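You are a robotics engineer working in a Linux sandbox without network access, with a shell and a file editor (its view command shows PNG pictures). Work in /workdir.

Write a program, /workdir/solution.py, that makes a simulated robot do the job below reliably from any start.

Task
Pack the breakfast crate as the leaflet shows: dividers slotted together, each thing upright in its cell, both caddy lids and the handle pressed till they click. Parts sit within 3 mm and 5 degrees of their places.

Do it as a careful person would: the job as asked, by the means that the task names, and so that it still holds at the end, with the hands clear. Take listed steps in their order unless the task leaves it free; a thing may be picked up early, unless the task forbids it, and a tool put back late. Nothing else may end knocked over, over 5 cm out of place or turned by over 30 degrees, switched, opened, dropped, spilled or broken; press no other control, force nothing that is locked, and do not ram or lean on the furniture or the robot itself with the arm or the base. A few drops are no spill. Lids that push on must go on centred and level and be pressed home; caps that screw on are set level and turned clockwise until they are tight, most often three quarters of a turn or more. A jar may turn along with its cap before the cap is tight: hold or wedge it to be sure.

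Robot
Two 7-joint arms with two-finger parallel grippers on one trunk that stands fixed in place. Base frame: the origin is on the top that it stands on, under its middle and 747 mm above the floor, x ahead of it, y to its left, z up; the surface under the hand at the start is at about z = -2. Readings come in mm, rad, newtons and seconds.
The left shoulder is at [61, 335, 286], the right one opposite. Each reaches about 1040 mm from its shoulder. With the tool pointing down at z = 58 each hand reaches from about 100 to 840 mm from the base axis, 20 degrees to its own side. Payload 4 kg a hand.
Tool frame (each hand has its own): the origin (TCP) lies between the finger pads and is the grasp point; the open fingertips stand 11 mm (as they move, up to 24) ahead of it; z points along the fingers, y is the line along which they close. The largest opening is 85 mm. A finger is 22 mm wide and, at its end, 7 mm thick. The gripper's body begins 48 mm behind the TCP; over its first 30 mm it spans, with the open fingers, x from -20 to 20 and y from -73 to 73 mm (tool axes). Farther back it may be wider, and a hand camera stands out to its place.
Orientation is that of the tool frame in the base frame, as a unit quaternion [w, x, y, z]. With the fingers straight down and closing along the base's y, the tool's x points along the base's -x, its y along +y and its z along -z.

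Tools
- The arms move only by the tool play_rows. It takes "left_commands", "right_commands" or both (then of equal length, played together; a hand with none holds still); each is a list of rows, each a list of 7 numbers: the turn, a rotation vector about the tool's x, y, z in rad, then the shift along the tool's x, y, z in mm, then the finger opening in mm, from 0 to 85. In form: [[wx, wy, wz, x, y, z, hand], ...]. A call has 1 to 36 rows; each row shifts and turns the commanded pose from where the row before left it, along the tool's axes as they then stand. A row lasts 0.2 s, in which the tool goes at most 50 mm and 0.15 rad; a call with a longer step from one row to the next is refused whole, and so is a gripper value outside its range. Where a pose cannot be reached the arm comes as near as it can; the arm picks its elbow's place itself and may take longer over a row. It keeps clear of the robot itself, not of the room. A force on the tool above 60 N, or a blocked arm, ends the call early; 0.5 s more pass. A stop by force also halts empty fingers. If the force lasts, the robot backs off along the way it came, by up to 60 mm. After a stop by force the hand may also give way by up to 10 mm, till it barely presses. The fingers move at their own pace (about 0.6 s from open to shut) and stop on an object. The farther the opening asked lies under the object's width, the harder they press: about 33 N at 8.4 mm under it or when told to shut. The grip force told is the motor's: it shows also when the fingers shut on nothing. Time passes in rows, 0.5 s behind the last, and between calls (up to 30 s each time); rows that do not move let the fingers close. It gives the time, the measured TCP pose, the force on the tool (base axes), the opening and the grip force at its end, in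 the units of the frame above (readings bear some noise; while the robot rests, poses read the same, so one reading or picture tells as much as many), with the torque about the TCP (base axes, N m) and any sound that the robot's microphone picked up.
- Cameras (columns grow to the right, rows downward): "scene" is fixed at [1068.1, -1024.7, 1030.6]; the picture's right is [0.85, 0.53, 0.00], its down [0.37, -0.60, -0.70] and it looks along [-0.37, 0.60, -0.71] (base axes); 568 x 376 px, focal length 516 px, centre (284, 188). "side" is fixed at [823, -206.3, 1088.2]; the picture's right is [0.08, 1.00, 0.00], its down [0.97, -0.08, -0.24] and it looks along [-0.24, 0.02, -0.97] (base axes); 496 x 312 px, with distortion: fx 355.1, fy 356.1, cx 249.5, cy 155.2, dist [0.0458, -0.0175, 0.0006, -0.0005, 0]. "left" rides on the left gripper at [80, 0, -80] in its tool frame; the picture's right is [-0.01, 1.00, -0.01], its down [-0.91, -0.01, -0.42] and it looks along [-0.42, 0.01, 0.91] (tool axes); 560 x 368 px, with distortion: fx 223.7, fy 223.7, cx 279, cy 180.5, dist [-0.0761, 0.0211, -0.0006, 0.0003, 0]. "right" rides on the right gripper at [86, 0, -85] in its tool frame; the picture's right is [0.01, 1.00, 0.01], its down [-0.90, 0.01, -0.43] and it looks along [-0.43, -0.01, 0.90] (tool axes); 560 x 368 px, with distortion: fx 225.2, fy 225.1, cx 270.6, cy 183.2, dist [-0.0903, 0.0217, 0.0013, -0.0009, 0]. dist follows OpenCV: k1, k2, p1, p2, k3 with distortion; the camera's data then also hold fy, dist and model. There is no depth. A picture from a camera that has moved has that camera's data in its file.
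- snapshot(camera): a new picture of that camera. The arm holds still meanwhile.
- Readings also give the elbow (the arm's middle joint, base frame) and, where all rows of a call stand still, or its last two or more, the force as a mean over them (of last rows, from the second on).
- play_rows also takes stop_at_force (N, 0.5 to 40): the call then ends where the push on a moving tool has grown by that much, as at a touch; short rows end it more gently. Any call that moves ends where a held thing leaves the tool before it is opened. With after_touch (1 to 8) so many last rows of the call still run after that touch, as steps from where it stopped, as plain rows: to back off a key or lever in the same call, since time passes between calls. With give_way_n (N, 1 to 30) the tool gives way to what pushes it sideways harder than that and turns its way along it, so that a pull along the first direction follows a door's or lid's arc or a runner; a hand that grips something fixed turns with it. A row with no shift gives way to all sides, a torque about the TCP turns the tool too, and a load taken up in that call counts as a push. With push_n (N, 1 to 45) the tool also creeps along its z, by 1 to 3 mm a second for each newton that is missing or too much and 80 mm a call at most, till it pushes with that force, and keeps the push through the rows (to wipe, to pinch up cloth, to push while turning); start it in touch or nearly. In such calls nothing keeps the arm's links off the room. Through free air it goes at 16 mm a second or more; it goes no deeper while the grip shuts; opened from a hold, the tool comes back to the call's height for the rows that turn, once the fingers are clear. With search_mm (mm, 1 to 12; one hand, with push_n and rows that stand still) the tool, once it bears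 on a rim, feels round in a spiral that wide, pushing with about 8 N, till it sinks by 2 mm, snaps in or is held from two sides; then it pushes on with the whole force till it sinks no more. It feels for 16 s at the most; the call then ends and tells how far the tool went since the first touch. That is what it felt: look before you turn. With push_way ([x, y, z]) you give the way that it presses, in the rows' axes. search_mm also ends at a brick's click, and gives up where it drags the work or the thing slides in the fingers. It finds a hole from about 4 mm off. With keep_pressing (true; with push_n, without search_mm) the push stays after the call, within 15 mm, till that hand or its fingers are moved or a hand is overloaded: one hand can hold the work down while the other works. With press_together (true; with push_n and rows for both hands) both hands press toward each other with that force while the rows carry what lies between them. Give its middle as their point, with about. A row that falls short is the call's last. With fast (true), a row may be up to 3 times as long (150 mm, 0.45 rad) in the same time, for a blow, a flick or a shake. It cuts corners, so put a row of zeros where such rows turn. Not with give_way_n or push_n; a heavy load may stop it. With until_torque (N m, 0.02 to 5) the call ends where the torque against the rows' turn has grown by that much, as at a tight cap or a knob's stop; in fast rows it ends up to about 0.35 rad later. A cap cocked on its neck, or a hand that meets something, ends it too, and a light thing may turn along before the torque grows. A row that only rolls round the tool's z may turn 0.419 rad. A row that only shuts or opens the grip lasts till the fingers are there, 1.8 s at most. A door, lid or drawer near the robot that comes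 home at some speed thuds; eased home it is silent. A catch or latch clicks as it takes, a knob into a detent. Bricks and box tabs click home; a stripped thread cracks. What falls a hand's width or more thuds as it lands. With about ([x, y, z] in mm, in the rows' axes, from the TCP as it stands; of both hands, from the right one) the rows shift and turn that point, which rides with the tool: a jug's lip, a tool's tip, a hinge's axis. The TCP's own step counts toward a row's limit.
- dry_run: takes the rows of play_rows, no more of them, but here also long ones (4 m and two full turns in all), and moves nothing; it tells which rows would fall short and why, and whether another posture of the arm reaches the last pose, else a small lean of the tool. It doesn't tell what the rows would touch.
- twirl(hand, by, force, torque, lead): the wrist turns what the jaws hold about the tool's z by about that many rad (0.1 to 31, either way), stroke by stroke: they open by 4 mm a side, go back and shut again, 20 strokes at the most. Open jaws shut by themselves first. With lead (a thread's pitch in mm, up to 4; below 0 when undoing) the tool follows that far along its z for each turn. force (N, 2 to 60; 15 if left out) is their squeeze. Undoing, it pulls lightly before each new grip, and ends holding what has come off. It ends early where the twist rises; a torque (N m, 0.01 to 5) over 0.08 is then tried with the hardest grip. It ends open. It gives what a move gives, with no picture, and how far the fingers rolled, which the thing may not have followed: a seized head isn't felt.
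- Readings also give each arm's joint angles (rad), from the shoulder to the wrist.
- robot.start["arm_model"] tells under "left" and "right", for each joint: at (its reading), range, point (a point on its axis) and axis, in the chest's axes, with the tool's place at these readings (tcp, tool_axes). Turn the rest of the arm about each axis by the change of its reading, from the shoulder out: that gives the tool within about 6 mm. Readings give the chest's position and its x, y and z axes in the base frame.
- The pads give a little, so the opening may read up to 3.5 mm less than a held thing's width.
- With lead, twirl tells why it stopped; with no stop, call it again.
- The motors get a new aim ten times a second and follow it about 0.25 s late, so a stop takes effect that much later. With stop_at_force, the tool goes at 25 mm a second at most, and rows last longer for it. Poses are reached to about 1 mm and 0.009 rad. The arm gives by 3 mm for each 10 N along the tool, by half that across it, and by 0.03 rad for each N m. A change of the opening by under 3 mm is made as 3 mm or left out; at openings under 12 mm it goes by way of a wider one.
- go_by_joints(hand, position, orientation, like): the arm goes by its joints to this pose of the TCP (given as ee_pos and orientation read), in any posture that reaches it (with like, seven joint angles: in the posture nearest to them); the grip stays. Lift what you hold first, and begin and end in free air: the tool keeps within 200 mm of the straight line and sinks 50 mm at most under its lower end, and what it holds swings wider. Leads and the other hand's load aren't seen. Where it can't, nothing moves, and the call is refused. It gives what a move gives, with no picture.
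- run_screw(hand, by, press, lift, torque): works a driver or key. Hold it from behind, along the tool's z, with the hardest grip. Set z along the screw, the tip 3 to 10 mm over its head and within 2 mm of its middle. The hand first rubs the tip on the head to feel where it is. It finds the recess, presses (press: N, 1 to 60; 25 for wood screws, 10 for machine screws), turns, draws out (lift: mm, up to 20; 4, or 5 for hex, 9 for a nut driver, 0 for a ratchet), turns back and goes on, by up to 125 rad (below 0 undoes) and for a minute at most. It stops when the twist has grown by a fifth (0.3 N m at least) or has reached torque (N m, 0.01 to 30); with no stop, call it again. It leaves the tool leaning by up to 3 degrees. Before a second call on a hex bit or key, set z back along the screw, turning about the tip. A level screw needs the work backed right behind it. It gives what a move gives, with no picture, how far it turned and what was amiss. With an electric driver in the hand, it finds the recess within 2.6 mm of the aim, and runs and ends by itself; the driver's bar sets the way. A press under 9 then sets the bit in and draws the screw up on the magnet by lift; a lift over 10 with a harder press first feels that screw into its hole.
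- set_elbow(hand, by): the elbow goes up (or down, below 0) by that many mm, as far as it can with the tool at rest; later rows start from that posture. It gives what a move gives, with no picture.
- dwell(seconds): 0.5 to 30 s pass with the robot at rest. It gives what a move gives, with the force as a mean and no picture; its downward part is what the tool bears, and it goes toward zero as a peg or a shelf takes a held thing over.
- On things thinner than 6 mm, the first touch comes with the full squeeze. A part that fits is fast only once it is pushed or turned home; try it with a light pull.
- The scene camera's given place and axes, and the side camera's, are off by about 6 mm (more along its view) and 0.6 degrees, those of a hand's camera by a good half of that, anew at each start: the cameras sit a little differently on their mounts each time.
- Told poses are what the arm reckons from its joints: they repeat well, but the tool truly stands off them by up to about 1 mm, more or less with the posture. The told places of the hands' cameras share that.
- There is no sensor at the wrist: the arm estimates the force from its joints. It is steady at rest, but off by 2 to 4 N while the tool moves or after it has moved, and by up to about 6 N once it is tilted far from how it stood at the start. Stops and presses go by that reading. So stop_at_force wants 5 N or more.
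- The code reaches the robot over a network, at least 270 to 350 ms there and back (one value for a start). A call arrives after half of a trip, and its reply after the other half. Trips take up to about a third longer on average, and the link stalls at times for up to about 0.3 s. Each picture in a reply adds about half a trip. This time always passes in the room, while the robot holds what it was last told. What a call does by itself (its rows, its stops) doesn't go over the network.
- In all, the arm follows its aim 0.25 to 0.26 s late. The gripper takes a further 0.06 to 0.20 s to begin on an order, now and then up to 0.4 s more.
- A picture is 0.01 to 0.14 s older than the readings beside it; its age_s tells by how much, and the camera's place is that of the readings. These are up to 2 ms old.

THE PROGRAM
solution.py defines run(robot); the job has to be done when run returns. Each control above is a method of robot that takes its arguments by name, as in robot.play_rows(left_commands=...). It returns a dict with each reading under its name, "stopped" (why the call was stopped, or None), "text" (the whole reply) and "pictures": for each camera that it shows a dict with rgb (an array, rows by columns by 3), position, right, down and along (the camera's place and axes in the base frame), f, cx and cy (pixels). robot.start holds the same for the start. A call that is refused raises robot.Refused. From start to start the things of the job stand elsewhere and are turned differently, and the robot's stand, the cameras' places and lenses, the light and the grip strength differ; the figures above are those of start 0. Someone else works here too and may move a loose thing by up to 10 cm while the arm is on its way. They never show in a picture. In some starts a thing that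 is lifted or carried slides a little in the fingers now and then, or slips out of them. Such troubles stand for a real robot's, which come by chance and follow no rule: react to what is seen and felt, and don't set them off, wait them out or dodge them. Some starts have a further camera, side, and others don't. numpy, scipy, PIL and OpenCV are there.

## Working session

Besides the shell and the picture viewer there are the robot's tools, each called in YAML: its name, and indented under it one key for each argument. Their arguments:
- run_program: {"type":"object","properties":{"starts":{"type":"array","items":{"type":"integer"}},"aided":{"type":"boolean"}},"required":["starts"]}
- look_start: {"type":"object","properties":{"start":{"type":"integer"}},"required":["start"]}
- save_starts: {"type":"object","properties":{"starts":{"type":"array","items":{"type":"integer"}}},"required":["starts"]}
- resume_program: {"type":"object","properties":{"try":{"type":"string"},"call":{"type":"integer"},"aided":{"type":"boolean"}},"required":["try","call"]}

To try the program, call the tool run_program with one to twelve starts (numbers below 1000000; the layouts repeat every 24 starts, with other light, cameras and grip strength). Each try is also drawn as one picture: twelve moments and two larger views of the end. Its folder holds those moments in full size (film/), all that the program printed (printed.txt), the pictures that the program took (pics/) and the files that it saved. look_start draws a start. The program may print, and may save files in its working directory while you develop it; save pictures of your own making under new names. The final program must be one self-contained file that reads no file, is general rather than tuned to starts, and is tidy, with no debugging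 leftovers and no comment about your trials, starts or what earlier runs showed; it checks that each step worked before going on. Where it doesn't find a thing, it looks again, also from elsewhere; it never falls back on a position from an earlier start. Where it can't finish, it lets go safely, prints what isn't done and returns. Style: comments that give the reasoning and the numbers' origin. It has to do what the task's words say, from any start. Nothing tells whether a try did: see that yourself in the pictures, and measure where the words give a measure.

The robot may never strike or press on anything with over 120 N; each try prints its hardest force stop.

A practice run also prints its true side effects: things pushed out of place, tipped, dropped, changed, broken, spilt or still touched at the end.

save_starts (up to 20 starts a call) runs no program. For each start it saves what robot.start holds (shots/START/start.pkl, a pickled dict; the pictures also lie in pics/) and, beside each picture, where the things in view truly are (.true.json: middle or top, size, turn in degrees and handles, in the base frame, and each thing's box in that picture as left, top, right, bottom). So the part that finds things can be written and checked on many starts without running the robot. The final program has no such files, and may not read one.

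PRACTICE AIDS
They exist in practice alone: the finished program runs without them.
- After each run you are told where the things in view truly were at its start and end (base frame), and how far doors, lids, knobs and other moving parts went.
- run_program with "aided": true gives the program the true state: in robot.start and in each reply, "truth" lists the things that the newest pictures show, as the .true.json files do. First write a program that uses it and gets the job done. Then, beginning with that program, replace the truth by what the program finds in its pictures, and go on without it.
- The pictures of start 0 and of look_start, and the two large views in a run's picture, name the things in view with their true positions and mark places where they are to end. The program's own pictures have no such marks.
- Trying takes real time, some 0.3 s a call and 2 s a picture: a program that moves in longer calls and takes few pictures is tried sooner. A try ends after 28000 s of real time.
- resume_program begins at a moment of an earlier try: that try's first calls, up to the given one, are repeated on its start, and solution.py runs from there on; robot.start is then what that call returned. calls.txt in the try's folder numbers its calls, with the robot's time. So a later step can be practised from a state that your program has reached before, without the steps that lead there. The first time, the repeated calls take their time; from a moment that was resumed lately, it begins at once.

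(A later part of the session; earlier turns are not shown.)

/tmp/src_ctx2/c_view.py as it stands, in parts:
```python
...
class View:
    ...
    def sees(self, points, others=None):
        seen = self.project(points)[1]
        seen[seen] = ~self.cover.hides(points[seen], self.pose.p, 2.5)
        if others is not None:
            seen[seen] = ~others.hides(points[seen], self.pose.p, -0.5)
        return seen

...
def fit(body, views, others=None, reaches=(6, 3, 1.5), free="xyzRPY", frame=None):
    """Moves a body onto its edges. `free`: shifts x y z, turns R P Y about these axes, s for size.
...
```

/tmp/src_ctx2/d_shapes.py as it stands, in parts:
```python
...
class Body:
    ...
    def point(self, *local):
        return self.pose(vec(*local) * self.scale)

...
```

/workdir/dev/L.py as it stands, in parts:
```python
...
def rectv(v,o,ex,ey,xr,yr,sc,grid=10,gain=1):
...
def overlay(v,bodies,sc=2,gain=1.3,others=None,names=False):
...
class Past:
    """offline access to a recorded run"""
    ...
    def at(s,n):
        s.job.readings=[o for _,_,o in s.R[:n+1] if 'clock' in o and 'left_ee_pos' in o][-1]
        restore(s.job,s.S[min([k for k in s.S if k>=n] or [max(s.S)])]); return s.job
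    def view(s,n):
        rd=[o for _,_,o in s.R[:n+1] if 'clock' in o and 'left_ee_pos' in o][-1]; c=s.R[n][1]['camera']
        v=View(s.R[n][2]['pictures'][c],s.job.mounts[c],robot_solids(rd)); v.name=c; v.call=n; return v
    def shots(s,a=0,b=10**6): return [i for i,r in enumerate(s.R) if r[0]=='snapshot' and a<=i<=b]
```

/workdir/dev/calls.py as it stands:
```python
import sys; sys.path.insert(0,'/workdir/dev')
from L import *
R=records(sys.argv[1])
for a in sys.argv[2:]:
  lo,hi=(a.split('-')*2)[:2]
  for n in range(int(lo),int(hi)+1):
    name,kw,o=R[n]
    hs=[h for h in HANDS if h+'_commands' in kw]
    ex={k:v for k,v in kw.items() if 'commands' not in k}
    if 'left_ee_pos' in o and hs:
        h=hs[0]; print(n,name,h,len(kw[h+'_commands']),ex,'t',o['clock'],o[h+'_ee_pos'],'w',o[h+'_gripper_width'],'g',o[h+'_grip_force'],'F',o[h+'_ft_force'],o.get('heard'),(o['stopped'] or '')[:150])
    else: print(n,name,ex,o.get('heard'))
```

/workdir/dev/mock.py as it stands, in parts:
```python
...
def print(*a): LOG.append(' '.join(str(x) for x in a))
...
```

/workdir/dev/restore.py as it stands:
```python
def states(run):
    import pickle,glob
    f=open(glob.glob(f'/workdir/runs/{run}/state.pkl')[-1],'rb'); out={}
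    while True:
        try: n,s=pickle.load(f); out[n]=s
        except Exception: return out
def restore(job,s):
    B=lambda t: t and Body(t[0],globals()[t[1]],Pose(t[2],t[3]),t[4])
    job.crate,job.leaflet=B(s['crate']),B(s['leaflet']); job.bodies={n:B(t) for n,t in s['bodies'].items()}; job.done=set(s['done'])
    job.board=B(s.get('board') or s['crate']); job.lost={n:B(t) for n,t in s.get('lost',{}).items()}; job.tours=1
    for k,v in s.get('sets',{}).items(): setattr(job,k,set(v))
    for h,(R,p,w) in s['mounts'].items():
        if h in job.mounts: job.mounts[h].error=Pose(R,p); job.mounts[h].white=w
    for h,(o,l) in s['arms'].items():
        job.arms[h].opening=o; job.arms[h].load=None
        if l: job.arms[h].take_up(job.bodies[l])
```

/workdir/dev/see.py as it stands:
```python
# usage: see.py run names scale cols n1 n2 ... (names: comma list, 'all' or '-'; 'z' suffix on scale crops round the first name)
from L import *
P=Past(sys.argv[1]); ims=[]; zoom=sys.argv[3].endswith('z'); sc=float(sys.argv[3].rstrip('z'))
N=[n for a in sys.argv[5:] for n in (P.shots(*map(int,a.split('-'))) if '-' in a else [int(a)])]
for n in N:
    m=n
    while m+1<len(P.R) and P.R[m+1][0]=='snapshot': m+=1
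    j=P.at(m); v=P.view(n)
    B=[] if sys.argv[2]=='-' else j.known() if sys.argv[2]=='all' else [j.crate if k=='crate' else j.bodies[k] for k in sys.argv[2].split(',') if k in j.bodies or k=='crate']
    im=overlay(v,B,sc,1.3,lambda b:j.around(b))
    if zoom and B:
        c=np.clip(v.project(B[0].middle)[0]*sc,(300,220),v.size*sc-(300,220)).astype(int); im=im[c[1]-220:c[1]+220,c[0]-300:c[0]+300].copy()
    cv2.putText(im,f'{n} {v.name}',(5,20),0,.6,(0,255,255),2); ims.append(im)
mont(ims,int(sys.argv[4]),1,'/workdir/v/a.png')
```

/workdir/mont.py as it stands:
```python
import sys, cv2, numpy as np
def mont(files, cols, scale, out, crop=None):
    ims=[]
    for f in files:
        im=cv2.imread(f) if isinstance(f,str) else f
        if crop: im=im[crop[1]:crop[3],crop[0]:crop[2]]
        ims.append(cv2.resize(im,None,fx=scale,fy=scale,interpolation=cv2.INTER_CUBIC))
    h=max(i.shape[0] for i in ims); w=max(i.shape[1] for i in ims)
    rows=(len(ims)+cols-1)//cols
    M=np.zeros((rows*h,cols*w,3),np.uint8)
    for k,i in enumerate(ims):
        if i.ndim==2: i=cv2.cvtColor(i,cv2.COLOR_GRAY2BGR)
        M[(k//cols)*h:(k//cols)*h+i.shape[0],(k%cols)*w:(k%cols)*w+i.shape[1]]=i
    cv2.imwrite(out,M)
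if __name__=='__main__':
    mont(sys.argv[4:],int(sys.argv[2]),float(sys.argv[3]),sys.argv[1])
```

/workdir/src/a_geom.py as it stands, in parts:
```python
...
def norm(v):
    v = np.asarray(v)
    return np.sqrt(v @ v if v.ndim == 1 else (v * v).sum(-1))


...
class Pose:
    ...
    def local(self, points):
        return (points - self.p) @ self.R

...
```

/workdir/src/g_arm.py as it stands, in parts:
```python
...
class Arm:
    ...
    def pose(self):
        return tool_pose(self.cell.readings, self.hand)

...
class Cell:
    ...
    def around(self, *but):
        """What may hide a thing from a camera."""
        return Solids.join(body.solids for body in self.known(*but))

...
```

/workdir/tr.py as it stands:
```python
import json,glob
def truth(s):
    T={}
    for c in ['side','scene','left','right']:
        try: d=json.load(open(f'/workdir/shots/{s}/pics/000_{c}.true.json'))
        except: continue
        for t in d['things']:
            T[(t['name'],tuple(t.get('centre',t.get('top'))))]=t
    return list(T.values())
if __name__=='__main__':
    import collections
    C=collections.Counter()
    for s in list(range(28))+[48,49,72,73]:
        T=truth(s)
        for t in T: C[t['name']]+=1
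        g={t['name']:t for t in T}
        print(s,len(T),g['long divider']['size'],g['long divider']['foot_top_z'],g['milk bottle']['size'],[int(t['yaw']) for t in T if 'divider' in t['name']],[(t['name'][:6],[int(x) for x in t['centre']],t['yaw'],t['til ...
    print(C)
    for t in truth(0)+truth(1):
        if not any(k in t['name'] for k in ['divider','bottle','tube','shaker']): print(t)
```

```bash
cd /workdir; cat > dev/lg.sh <<'EOF'
#!/bin/bash
awk -v a=$2 -v b=$3 '$1>=a && $1<=b' /workdir/runs/$1/log.txt | grep -v ": touch$" | sed 's/  */ /g;s/\[ /[/g' | cut -c1-${4:-125}
EOF
chmod +x dev/lg.sh; dev/lg.sh 013_start100 228 265; echo; dev/lg.sh 013_start99 346 400; echo; dev/lg.sh 013_start101 596 665; echo; dev/lg.sh 013_start102 515 545; cd dev; python calls.py 013_start101 640-655
```

```text
229 anchor right [-0. 0.2 0.3] [1.1 -1.1 0.5] [0.82 0.88]
229 packed milk [0.1 1.1 -0. ] 0.0 [[0.88, 64.0], [0.66, 54.0]] 0.74
229 orange juice 356.0
229 pick orange juice right -0.1 room 37.6 48 [0. 0. 122.] [500. -73. 131.] [0. 0. -1.]
232 look [0.4 -0.1 0. ] [0.86 64. ] 0.81
232 weak salt 0.5 [0.91 22. ]
236 grip 29.1 29.8 [0.8 0.3 -0.7] [-0.9 -1.1 -0.3]
243 anchor right [-0.1 -0.3 -0.3] [0.8 -1.1 0.4] [0.94 0.85]
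243 load [-0.7 0. -0. ] 0.1 [[0.63, 52.0], [0.65, 53.0]] 0.85
245 down [-0.3 0.8 0.1] [-2. -0.8 5.6] 0
252 anchor right [-0.1 0. -0. ] [1. -0.7 0.7] [0.92 0.84]
252 packed orange juice [7.1 7.3 0. ] 0.0 [[0.8, 56.0], [0.71, 51.0]] 0.72
257 grip 29.1 29.8 [0.1 0.1 -0.6] [0. 1.7 -2. ]
264 anchor right [0.1 -0.1 0.1] [1.1 -0.7 0.7] [0.92 0.85]
264 packed orange juice [0. -0.9 -0. ] 0.0 [[0.88, 63.0], [0.65, 55.0]] 0.73
264 berry juice 402.4
264 pick berry juice right -2.5 room 7.9 64 [8. 3. 45.] [361. -8. 39.] [-0.18 -0.28 -0.94]

346 searched coffee lid [705. 51. 2.] -> (array([704., 50., 2.]), 4)
346 pick water right -3.2 room 8.4 64 [4. -8. 45.] [677. -40. 32.] [-0.01 0.02 -1. ]
351 look [-0.2 -0.2 0. ] [0.81 79. ] 0.74
351 weak coffee lid 0.1 [0.91 41. ]
355 grip 42.1 43.7 [0.3 0.3 0.7] [-0.5 0.6 1.3]
356 meet -8.0 [51. -275. 204.] [0.01 0.58 -0.81] [0.58 -0.67 -0.47] room 38.4
362 load [-1.9 -0. -0.2] 1.3 [[0.57, 39.0], [0.76, 47.0]] 0.84
366 grip 29.2 29.8 [0.8 0.1 -1.1] [-2.5 -0.4 -0.9]
375 anchor left [-0.4 -0.4 0.5] [0.6 0.1 0.3] [0.86 0.87]
375 load [-1. -0. 3.1] -0.2 [[0.88, 53.0], [0.68, 52.0]] 0.84
377 down [0.2 0.1 -1.5] [0.1 -0.1 1.7] 0
384 anchor left [0.2 -0.1 -0.2] [1. 0.4 -0.2] [0.86 0.92]
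384 packed water [-6.9 7.5 -0. ] 0.0 [[0.84, 61.0], [0.67, 48.0]] 0.69
388 grip 29.2 29.8 [-0.7 0.3 -0.1] [-0.6 0.4 0.2]
395 anchor left [0.1 0.1 0.1] [0.8 0.5 -0. ] [0.91 0.91]
395 packed water [-0. 0.2 0. ] 0.0 [[0.9, 66.0], [0.68, 47.0]] 0.74
395 tea 639.4
395 pick tea right -0.1 room 30.0 62 [0. 0. 76.] [628. -295. 69.] [0.01 0. -1. ]
398 look [-1.1 -0.1 0. ] [0.78 64. ] 0.45
398 weak tea 0.44 [0.82 64. ]

598 anchor right [-1.6 -0.3 2.6] [-4. 1.6 4.1] [0.61 0.88]
598 load [-1.6 -0. 0.9] -1.6 [[0.57, 66.0], [0.72, 51.0]] 0.84
600 down [-0.5 -1.3 4.2] [0.7 1.3 1.1] 2
601 stirred [1.6 -0.6 4.3] [0.9 0.2 3.4]
602 down [0.8 -0.1 4.3] [0.3 -0.3 0.5] 2
603 stirred [0.2 0.1 4.2] [-1. 0.7 3.3]
604 down [-0.1 0.8 4.2] [-1.1 1.2 0.9] 2
605 stirred [0.5 -0.9 4. ] [1.7 0.8 3.4]
606 down [0.1 -0.6 4. ] [0.6 1. 1. ] 2
609 anchor right [-0.1 0.4 0.3] [-2.6 2.3 2.3] [0.65 0.88]
609 load [-0.3 -0. 0.5] -1.8 [[0.58, 66.0], [0.8, 53.0]] 0.84
611 down [0.4 -0.7 3. ] [2.2 0.9 0.4] 2
620 anchor right [1.1 -1.2 -2.3] [-2.4 0.7 -0.7] [0.62 0.87]
620 packed salt [1.1 2.9 -0. ] 0.0 [[0.55, 85.0], [0.47, 63.0]] 0.49
625 grip 40.0 40.2 [0.6 0. -2.7] [1.2 1.3 6.9]
632 anchor right [-0.8 1.3 2. ] [-3.5 1.7 1.3] [0.6 0.87]
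632 packed salt [0.8 1. 0. ] 0.0 [[0.6, 85.0], [0.39, 64.0]] 0.49
632 pepper 1013.5
632 pick pepper left -1.4 room 13.6 58 [0. 0. 71.] [357. 3. 72.] [0. 0. -1.]
632 no way left [357. 3. 143.] [0. 0. -1.]
637 look [0. -0.2 0. ] [0.66 88. ] 0.64
641 grip 39.5 40.2 [0.2 -0.2 -0.2] [-0.5 0. 0.9]
648 anchor left [0.7 -2.6 -1.1] [-0.4 3.2 -0.3] [0.23 0.35]
653 # heard: thud
663 pepper: the crate isn't where it was
663 pepper 1064.9

515 anchor right [2.8 -3.6 -6.9] [0.5 -0.4 0.4] [0.9 0.83]
515 packed jam [1. 1. 0.] 0.0 [[0.65, 79.0], [0.81, 58.0]] 0.68
515 salt 816.0
515 pick salt right -0.2 room 40.0 58 [0. 0. 70.] [530. -171. 71.] [0. 0. -1.]
518 look [0.4 -0. 0. ] [0.81 87. ] 0.78
522 grip 39.2 39.7 [0.2 -0.3 -0.3] [-0.7 -0.8 0.4]
529 anchor right [-3.8 1.7 0. ] [1.6 2.9 6.9] [0.82 0.43]
529 load [-1.1 0. 2. ] 0.1 [[0.72, 65.0]] 0.83
531 down [0.4 0.9 4.8] [-0.3 -0.7 1.7] 2
532 stirred [0.5 0.4 4.6] [1.2 -0.5 3.3]
533 down [0.2 0.4 4.5] [-1. -0.1 1.5] 2
534 stirred [-0.9 -1. 4.6] [-1.5 -0.1 3.4]
535 down [-0.6 -0.8 4.5] [0.1 -1.1 1. ] 2
536 stirred [1.9 0.4 4.7] [-0.2 -0.3 2.3]
537 down [1.1 -0.6 4.8] [-1.4 -0.2 0.7] 2
540 anchor right [0.1 0.1 0.3] [1.2 1.3 7.2] [0.84 0.82]
540 load [1. -0. -2.4] 0.1 [[0.86, 63.0], [0.43, 52.0]] 0.84
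542 down [0.8 0.3 6.6] [-1.6 -0.8 0.7] 2
543 stirred [0.3 0.5 6.6] [-0.4 0. 1.2]
544 down [0.1 0.3 6.6] [-0.1 -0.2 0.2] 2
545 stirred [0.2 0.8 6.7] [1.4 -0.4 2. ]
640 play_rows left 8 {'stop_at_force': 9} t 1030.0 [357.5, 3.6, 71.7] w 58.5 g 0.0 F [-1.4, -0.7, 0.5] None 
641 play_rows left 1 {} t 1032.1 [357.7, 3.2, 72.2] w 39.5 g 29.6 F [-0.5, 0.0, 0.9] None 
642 play_rows left 5 {} t 1033.9 [357.9, 2.8, 122.1] w 39.5 g 29.2 F [-1.6, 0.6, -1.4] None 
643 dry_run {} None
644 play_rows left 16 {} t 1038.4 [595.6, 53.7, 137.7] w 39.5 g 29.7 F [-0.6, -0.3, 0.6] None 
645 dry_run {} None
646 play_rows right 14 {} t 1042.5 [621.9, -65.2, 182.1] w 85.1 g 0.0 F [1.7, 1.7, -1.2] None 
647 snapshot {'camera': 'left'} None
648 snapshot {'camera': 'right'} None
649 dry_run {} None
650 play_rows right 14 {} t 1047.6 [357.9, -506.2, 365.8] w 85.1 g 0.2 F [1.3, 2.1, 0.4] None 
651 dry_run {} None
652 play_rows left 3 {} t 1049.6 [588.7, 40.5, 201.6] w 39.5 g 30.3 F [-1.5, -0.4, 0.4] None 
653 play_rows left 1 {} t 1051.2 [589.0, 40.2, 201.6] w 85.1 g 0.1 F [-1.7, -0.4, 0.4] thud 
654 snapshot {'camera': 'left'} None
655 dry_run {} None
```

```bash
cd /workdir/dev; python calls.py 013_start100 243-252; python calls.py 013_start99 375-384; python calls.py 013_start98 245-252;  python see.py 013_start100 "orange juice" 1.2 2 242-252; cp ../v/a.png ../v/b.png; ./lg.sh 013_start97 600 640
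```

```text
243 snapshot {'camera': 'left'} None
244 play_rows right 1 {} t 377.5 [450.0, 77.1, 189.8] w 29.1 g 36.5 F [-1.6, -0.2, -1.3] None 
245 play_rows right 12 {'stop_at_force': 9} t 380.7 [450.3, 77.6, 137.4] w 29.1 g 36.9 F [-2.0, -0.8, 5.6] None 
246 play_rows right 1 {} t 382.3 [450.1, 77.7, 137.4] w 39.1 g 0.4 F [-1.2, 2.1, -0.5] None 
247 play_rows right 5 {} t 384.1 [450.0, 77.0, 193.4] w 39.1 g 0.0 F [0.1, 0.0, -0.6] None 
248 dry_run {} None
249 play_rows right 1 {} t 385.5 [449.0, 77.3, 200.8] w 39.1 g 0.1 F [-1.4, -1.0, -2.1] None 
250 play_rows right 1 {} t 386.9 [449.1, 77.4, 201.0] w 85.2 g 0.0 F [-1.5, -0.9, -2.1] None 
251 snapshot {'camera': 'right'} None
252 snapshot {'camera': 'left'} None
375 snapshot {'camera': 'right'} None
376 play_rows left 1 {} t 615.7 [417.1, 202.7, 184.9] w 29.7 g 29.8 F [-0.2, 1.0, -0.6] None 
377 play_rows left 12 {'stop_at_force': 9} t 619.1 [417.5, 202.4, 131.5] w 29.7 g 29.4 F [0.1, -0.1, 1.7] None stopped in row 12 (left hand): the force on the tool changed by as much as was asked; the commanded pose now lies on the row's line, as far along as t
378 play_rows left 1 {} t 620.4 [417.5, 202.5, 131.2] w 39.6 g 0.0 F [0.1, -0.1, 0.7] None 
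379 play_rows left 4 {} t 622.0 [417.3, 202.6, 191.8] w 39.6 g 0.0 F [0.3, 0.5, -2.5] None 
380 dry_run {} None
381 play_rows left 1 {} t 623.3 [417.3, 202.1, 194.8] w 39.6 g 0.1 F [1.4, 0.3, -2.1] None 
382 play_rows left 1 {} t 624.8 [417.3, 202.1, 194.5] w 85.1 g 0.0 F [1.4, 0.3, -2.1] None 
383 snapshot {'camera': 'left'} None
384 snapshot {'camera': 'right'} None
245 snapshot {'camera': 'left'} None
246 play_rows right 1 {} t 381.8 [457.7, 1.5, 180.6] w 28.7 g 28.0 F [0.3, 0.7, -0.8] None 
247 play_rows right 12 {'stop_at_force': 9} t 385.0 [457.3, 1.6, 126.5] w 28.7 g 27.8 F [-0.9, 0.4, 6.7] None 
248 play_rows right 1 {} t 386.6 [457.4, 1.4, 126.5] w 38.9 g 0.0 F [0.0, 0.8, 2.0] None 
249 play_rows right 5 {} t 388.4 [458.0, 1.3, 184.3] w 38.9 g 0.1 F [0.7, -0.2, -0.3] None 
250 dry_run {} None
251 play_rows right 1 {} t 389.8 [457.3, 2.5, 191.8] w 38.9 g 0.1 F [-0.8, -0.9, -1.2] None 
252 play_rows right 1 {} t 391.6 [457.5, 1.8, 190.9] w 85.1 g 0.0 F [-0.6, -1.3, -0.2] None 
601 look [-0.7 -0.6 0. ] [0.85 107. ] 0.82
605 grip 16.8 15.8 [-0.4 -0.1 0.3] [0.8 0. 0.6]
612 anchor left [-1.1 0.4 1.5] [-0.4 -0.8 -0. ] [0.84 0.93]
612 load [2.6 -0. 0.8] -0.2 [[0.78, 43.0], [0.57, 111.0]] 0.83
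614 down [-0.2 0.5 26.2] [0.7 -0.4 1.1] 2
615 stirred [0.4 -0.3 26.1] [1.3 -1.6 5.2]
616 down [0.8 -0.7 25.6] [1.1 -2. -1. ] 2
617 stirred [-0.9 1.5 25.8] [0.8 -0.8 3.3]
618 down [-0.3 0.8 25.3] [1.2 -1. 1.2] 2
619 stirred [-0.2 -0.4 24. ] [0.7 -1.8 -1.8]
623 down [0.1 0.5 -13.8] [-0.1 -1.5 1.2] 2
624 pushed [0.7 2. -14.6] [-1.1 -2. 10.9] 2
635 on top -29.8 [0.2 -1.1 -0.5]
636 # a touch in row 9; it went on from row 10
636 press 15 [-0.5 -0.2 -3.1] [0.2 -1.3 0.2] 2
```

View /workdir/v/b.png

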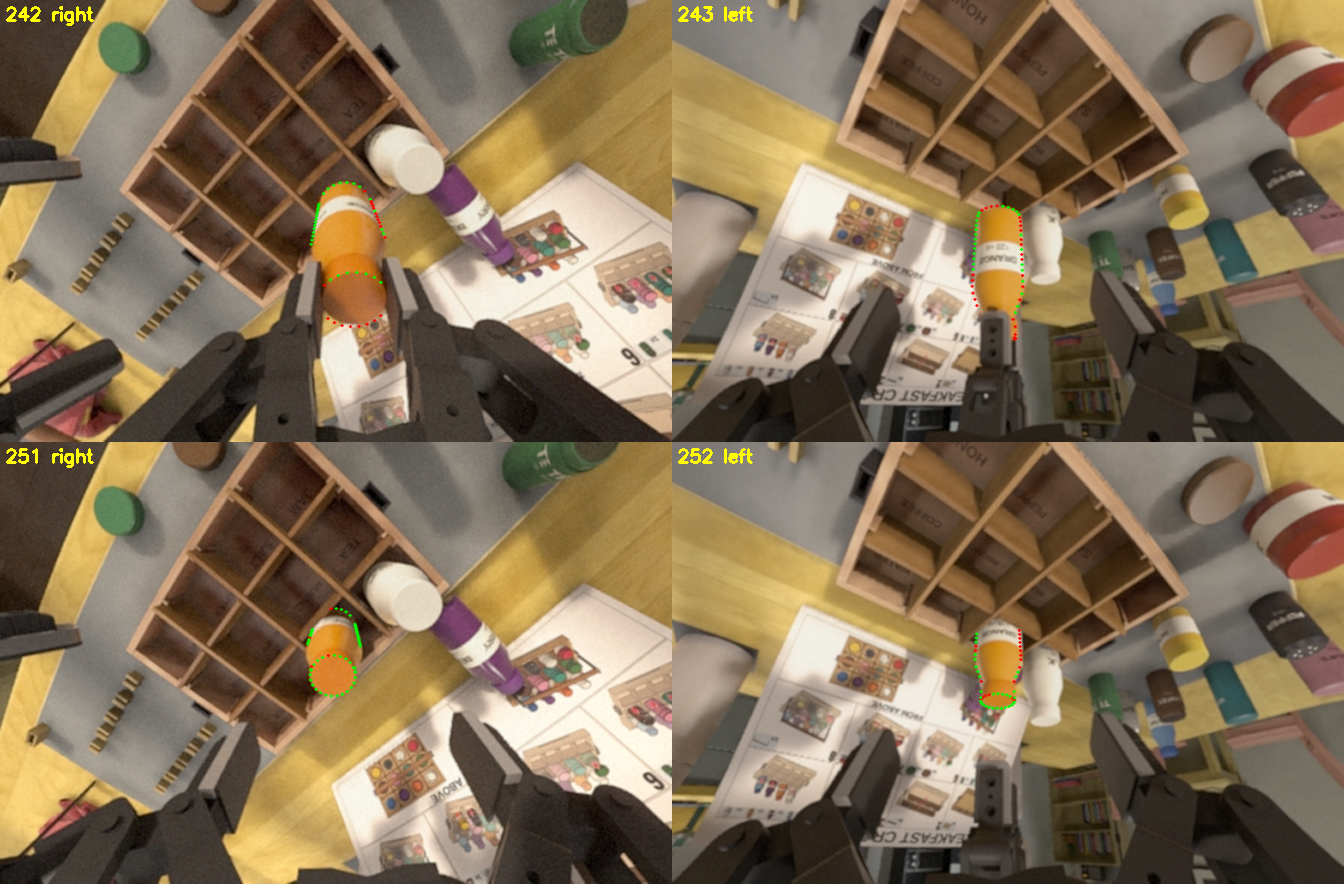

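```bash
cd /workdir/dev; python see.py 013_start97 "handle,crate" 1.6 2 611 612; cp ../v/a.png ../v/b.png; python - <<'EOF'
from L import *
ims=[]
for run,ns in (('013_start102',(514,515)),('013_start101',(597,598))):
    P=Past(run); j=P.at(ns[0]-1)
    for n in ns:
        v=P.view(n); ims.append(overlay(v,[j.crate],1.5,1.3,lambda b:j.around(b)))
mont(ims,2,1,'/workdir/v/a.png')
EOF
grep anchor ../runs/013_start101/log.txt | sed 's/  */ /g' | tail -14
```

```text
528 anchor left [ 0.1 -0.1 -0.8] [ 0.2 0.2 -0.2] [0.97 0.86]
546 anchor left [ 0.3 -0.1 -0.3] [0.2 0.3 0.5] [0.87 0.86]
559 anchor left [-0.2 -0.1 0.1] [-0.1 0.3 0.7] [0.79 0.87]
573 anchor right [ 3.3 -2.1 -4.9] [0.1 2. 1. ] [0.9 0.84]
582 anchor right [ 1.4 -1.3 -2.9] [-2.4 -7. -1.9] [0.77 0.77]
598 anchor right [-1.6 -0.3 2.6] [-4. 1.6 4.1] [0.61 0.88]
609 anchor right [-0.1 0.4 0.3] [-2.6 2.3 2.3] [0.65 0.88]
620 anchor right [ 1.1 -1.2 -2.3] [-2.4 0.7 -0.7] [0.62 0.87]
632 anchor right [-0.8 1.3 2. ] [-3.5 1.7 1.3] [0.6 0.87]
648 anchor left [ 0.7 -2.6 -1.1] [-0.4 3.2 -0.3] [0.23 0.35]
669 anchor left [-0.2 0. 0. ] [0.3 0.3 0.3] [0.84 0.9 ]
679 anchor left [-0. 0.1 -0.3] [0.3 0.1 0.4] [0.83 0.89]
792 anchor right [ 0.2 -0.1 0.2] [ 0.4 -0.4 -0.2] [0.83 0.87]
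803 anchor left [ 0.1 -0.1 -0.1] [0.3 0.3 0.2] [0.74 0.9 ]
```

View /workdir/v/b.png

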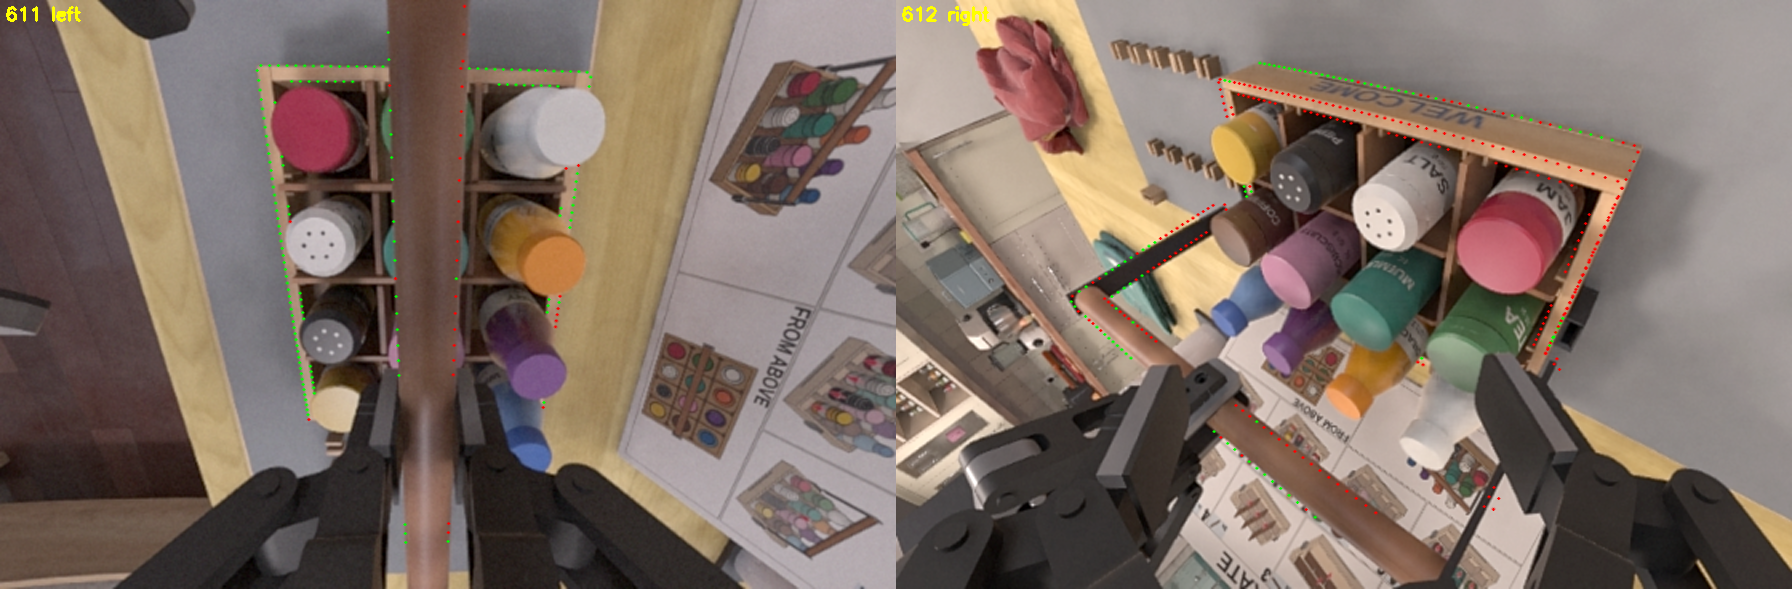

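View /workdir/v/a.png

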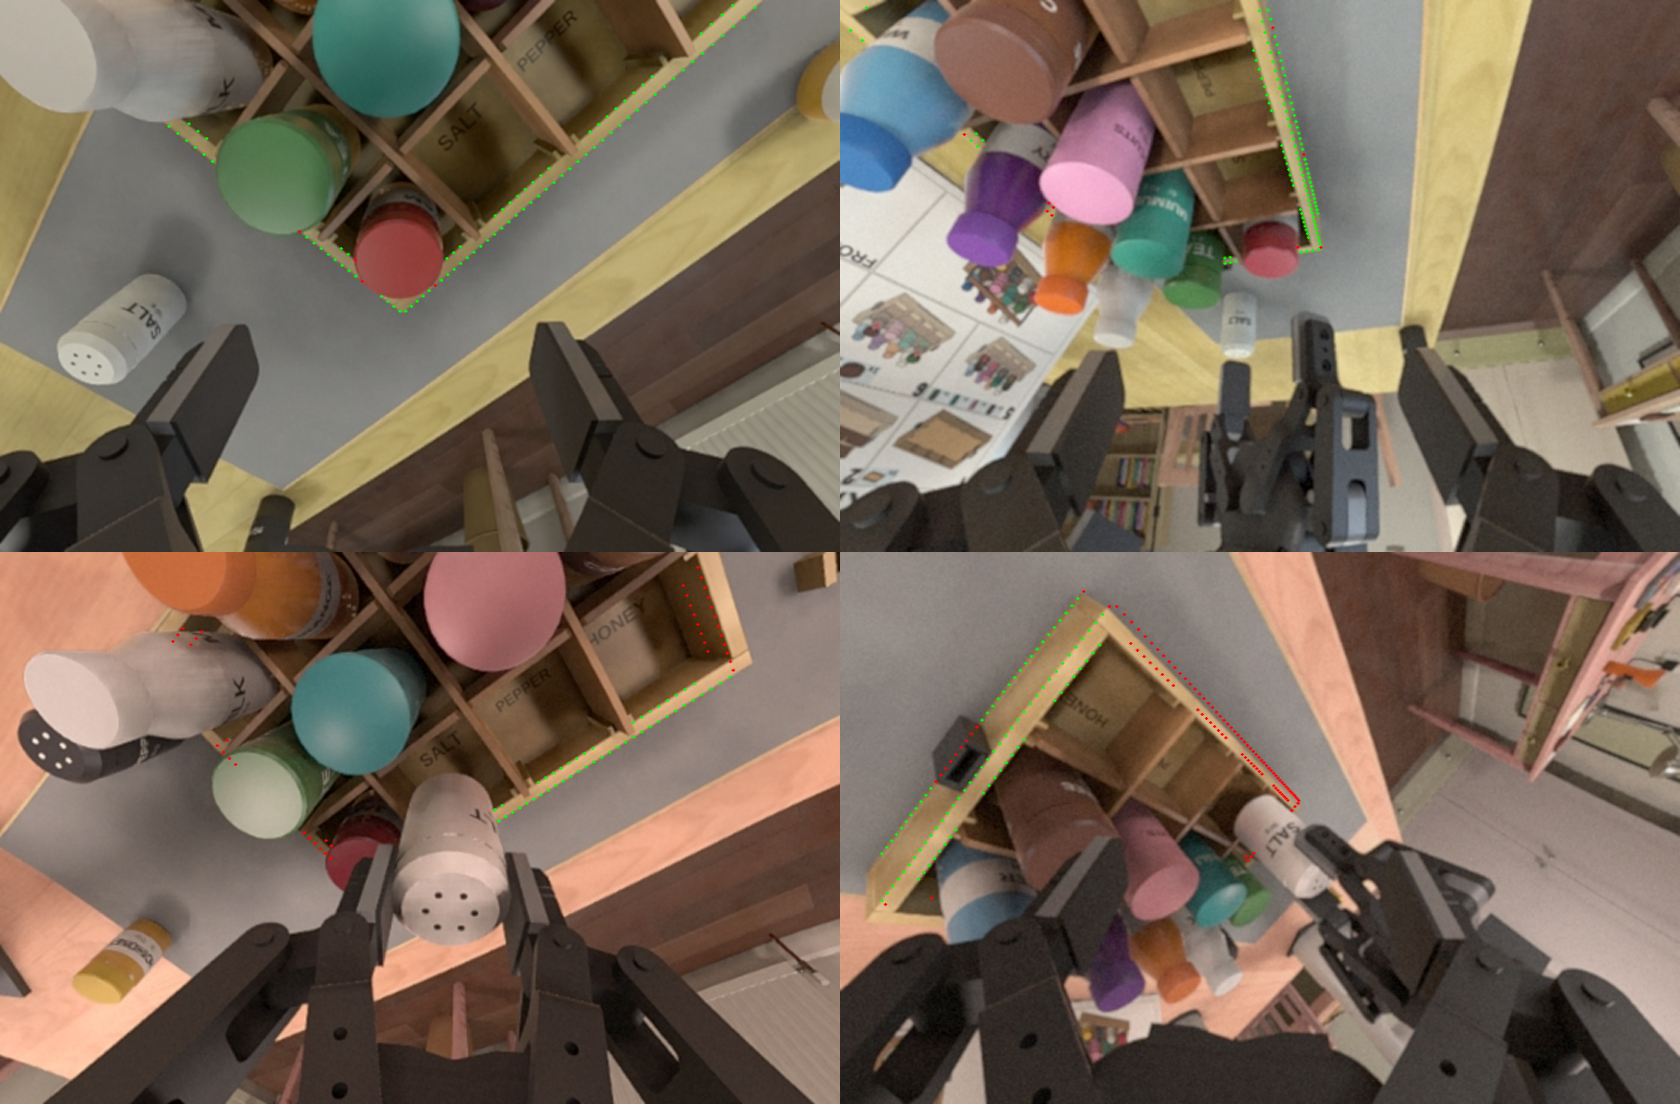

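```bash
cd /workdir/dev; python - <<'EOF'
from L import *
ims=[]
for run in ('013_start103','013_start100','013_start98'):
    P=Past(run); C=[]
    for n in P.shots(60,420):
        j=P.at(n); v=P.view(n); c=j.crate
        for s in (-1,1):
            p=c.point(0,s*132,38)
            if v.sees(p[None]+np.array([[0,0,0],[12,0,0],[-12,0,0]]),j.around(c)).all(): C.append((norm(v.pose.p-p)+1.0*norm((v.pose.p-p)[:2]),n,s))
    for d,n,s in sorted(C)[:4:2]:
        j=P.at(n); v=P.view(n); c=fit(j.crate,[v],j.around(j.crate),(3,2,1),'xyY')
        im=rectv(v,c.point(0,s*131.5,38),c.pose.x*c.scale,s*c.pose.y*c.scale,(-22,22),(-16,16),11,2,1.8); ims.append(im); print(run,n,c.pose.local(v.pose.p).round(),s)
mont(ims,3,1,'/workdir/v/a.png')
EOF
```

```text
013_start103 85 [ 146. -128.  219.] -1
013_start103 96 [ 144. -215.  257.] -1
013_start100 219 [  -2. -138.  276.] -1
013_start100 346 [  54. -141.  230.] -1
013_start98 75 [-33. 109. 204.] 1
013_start98 121 [ 36. -80. 191.] -1
```

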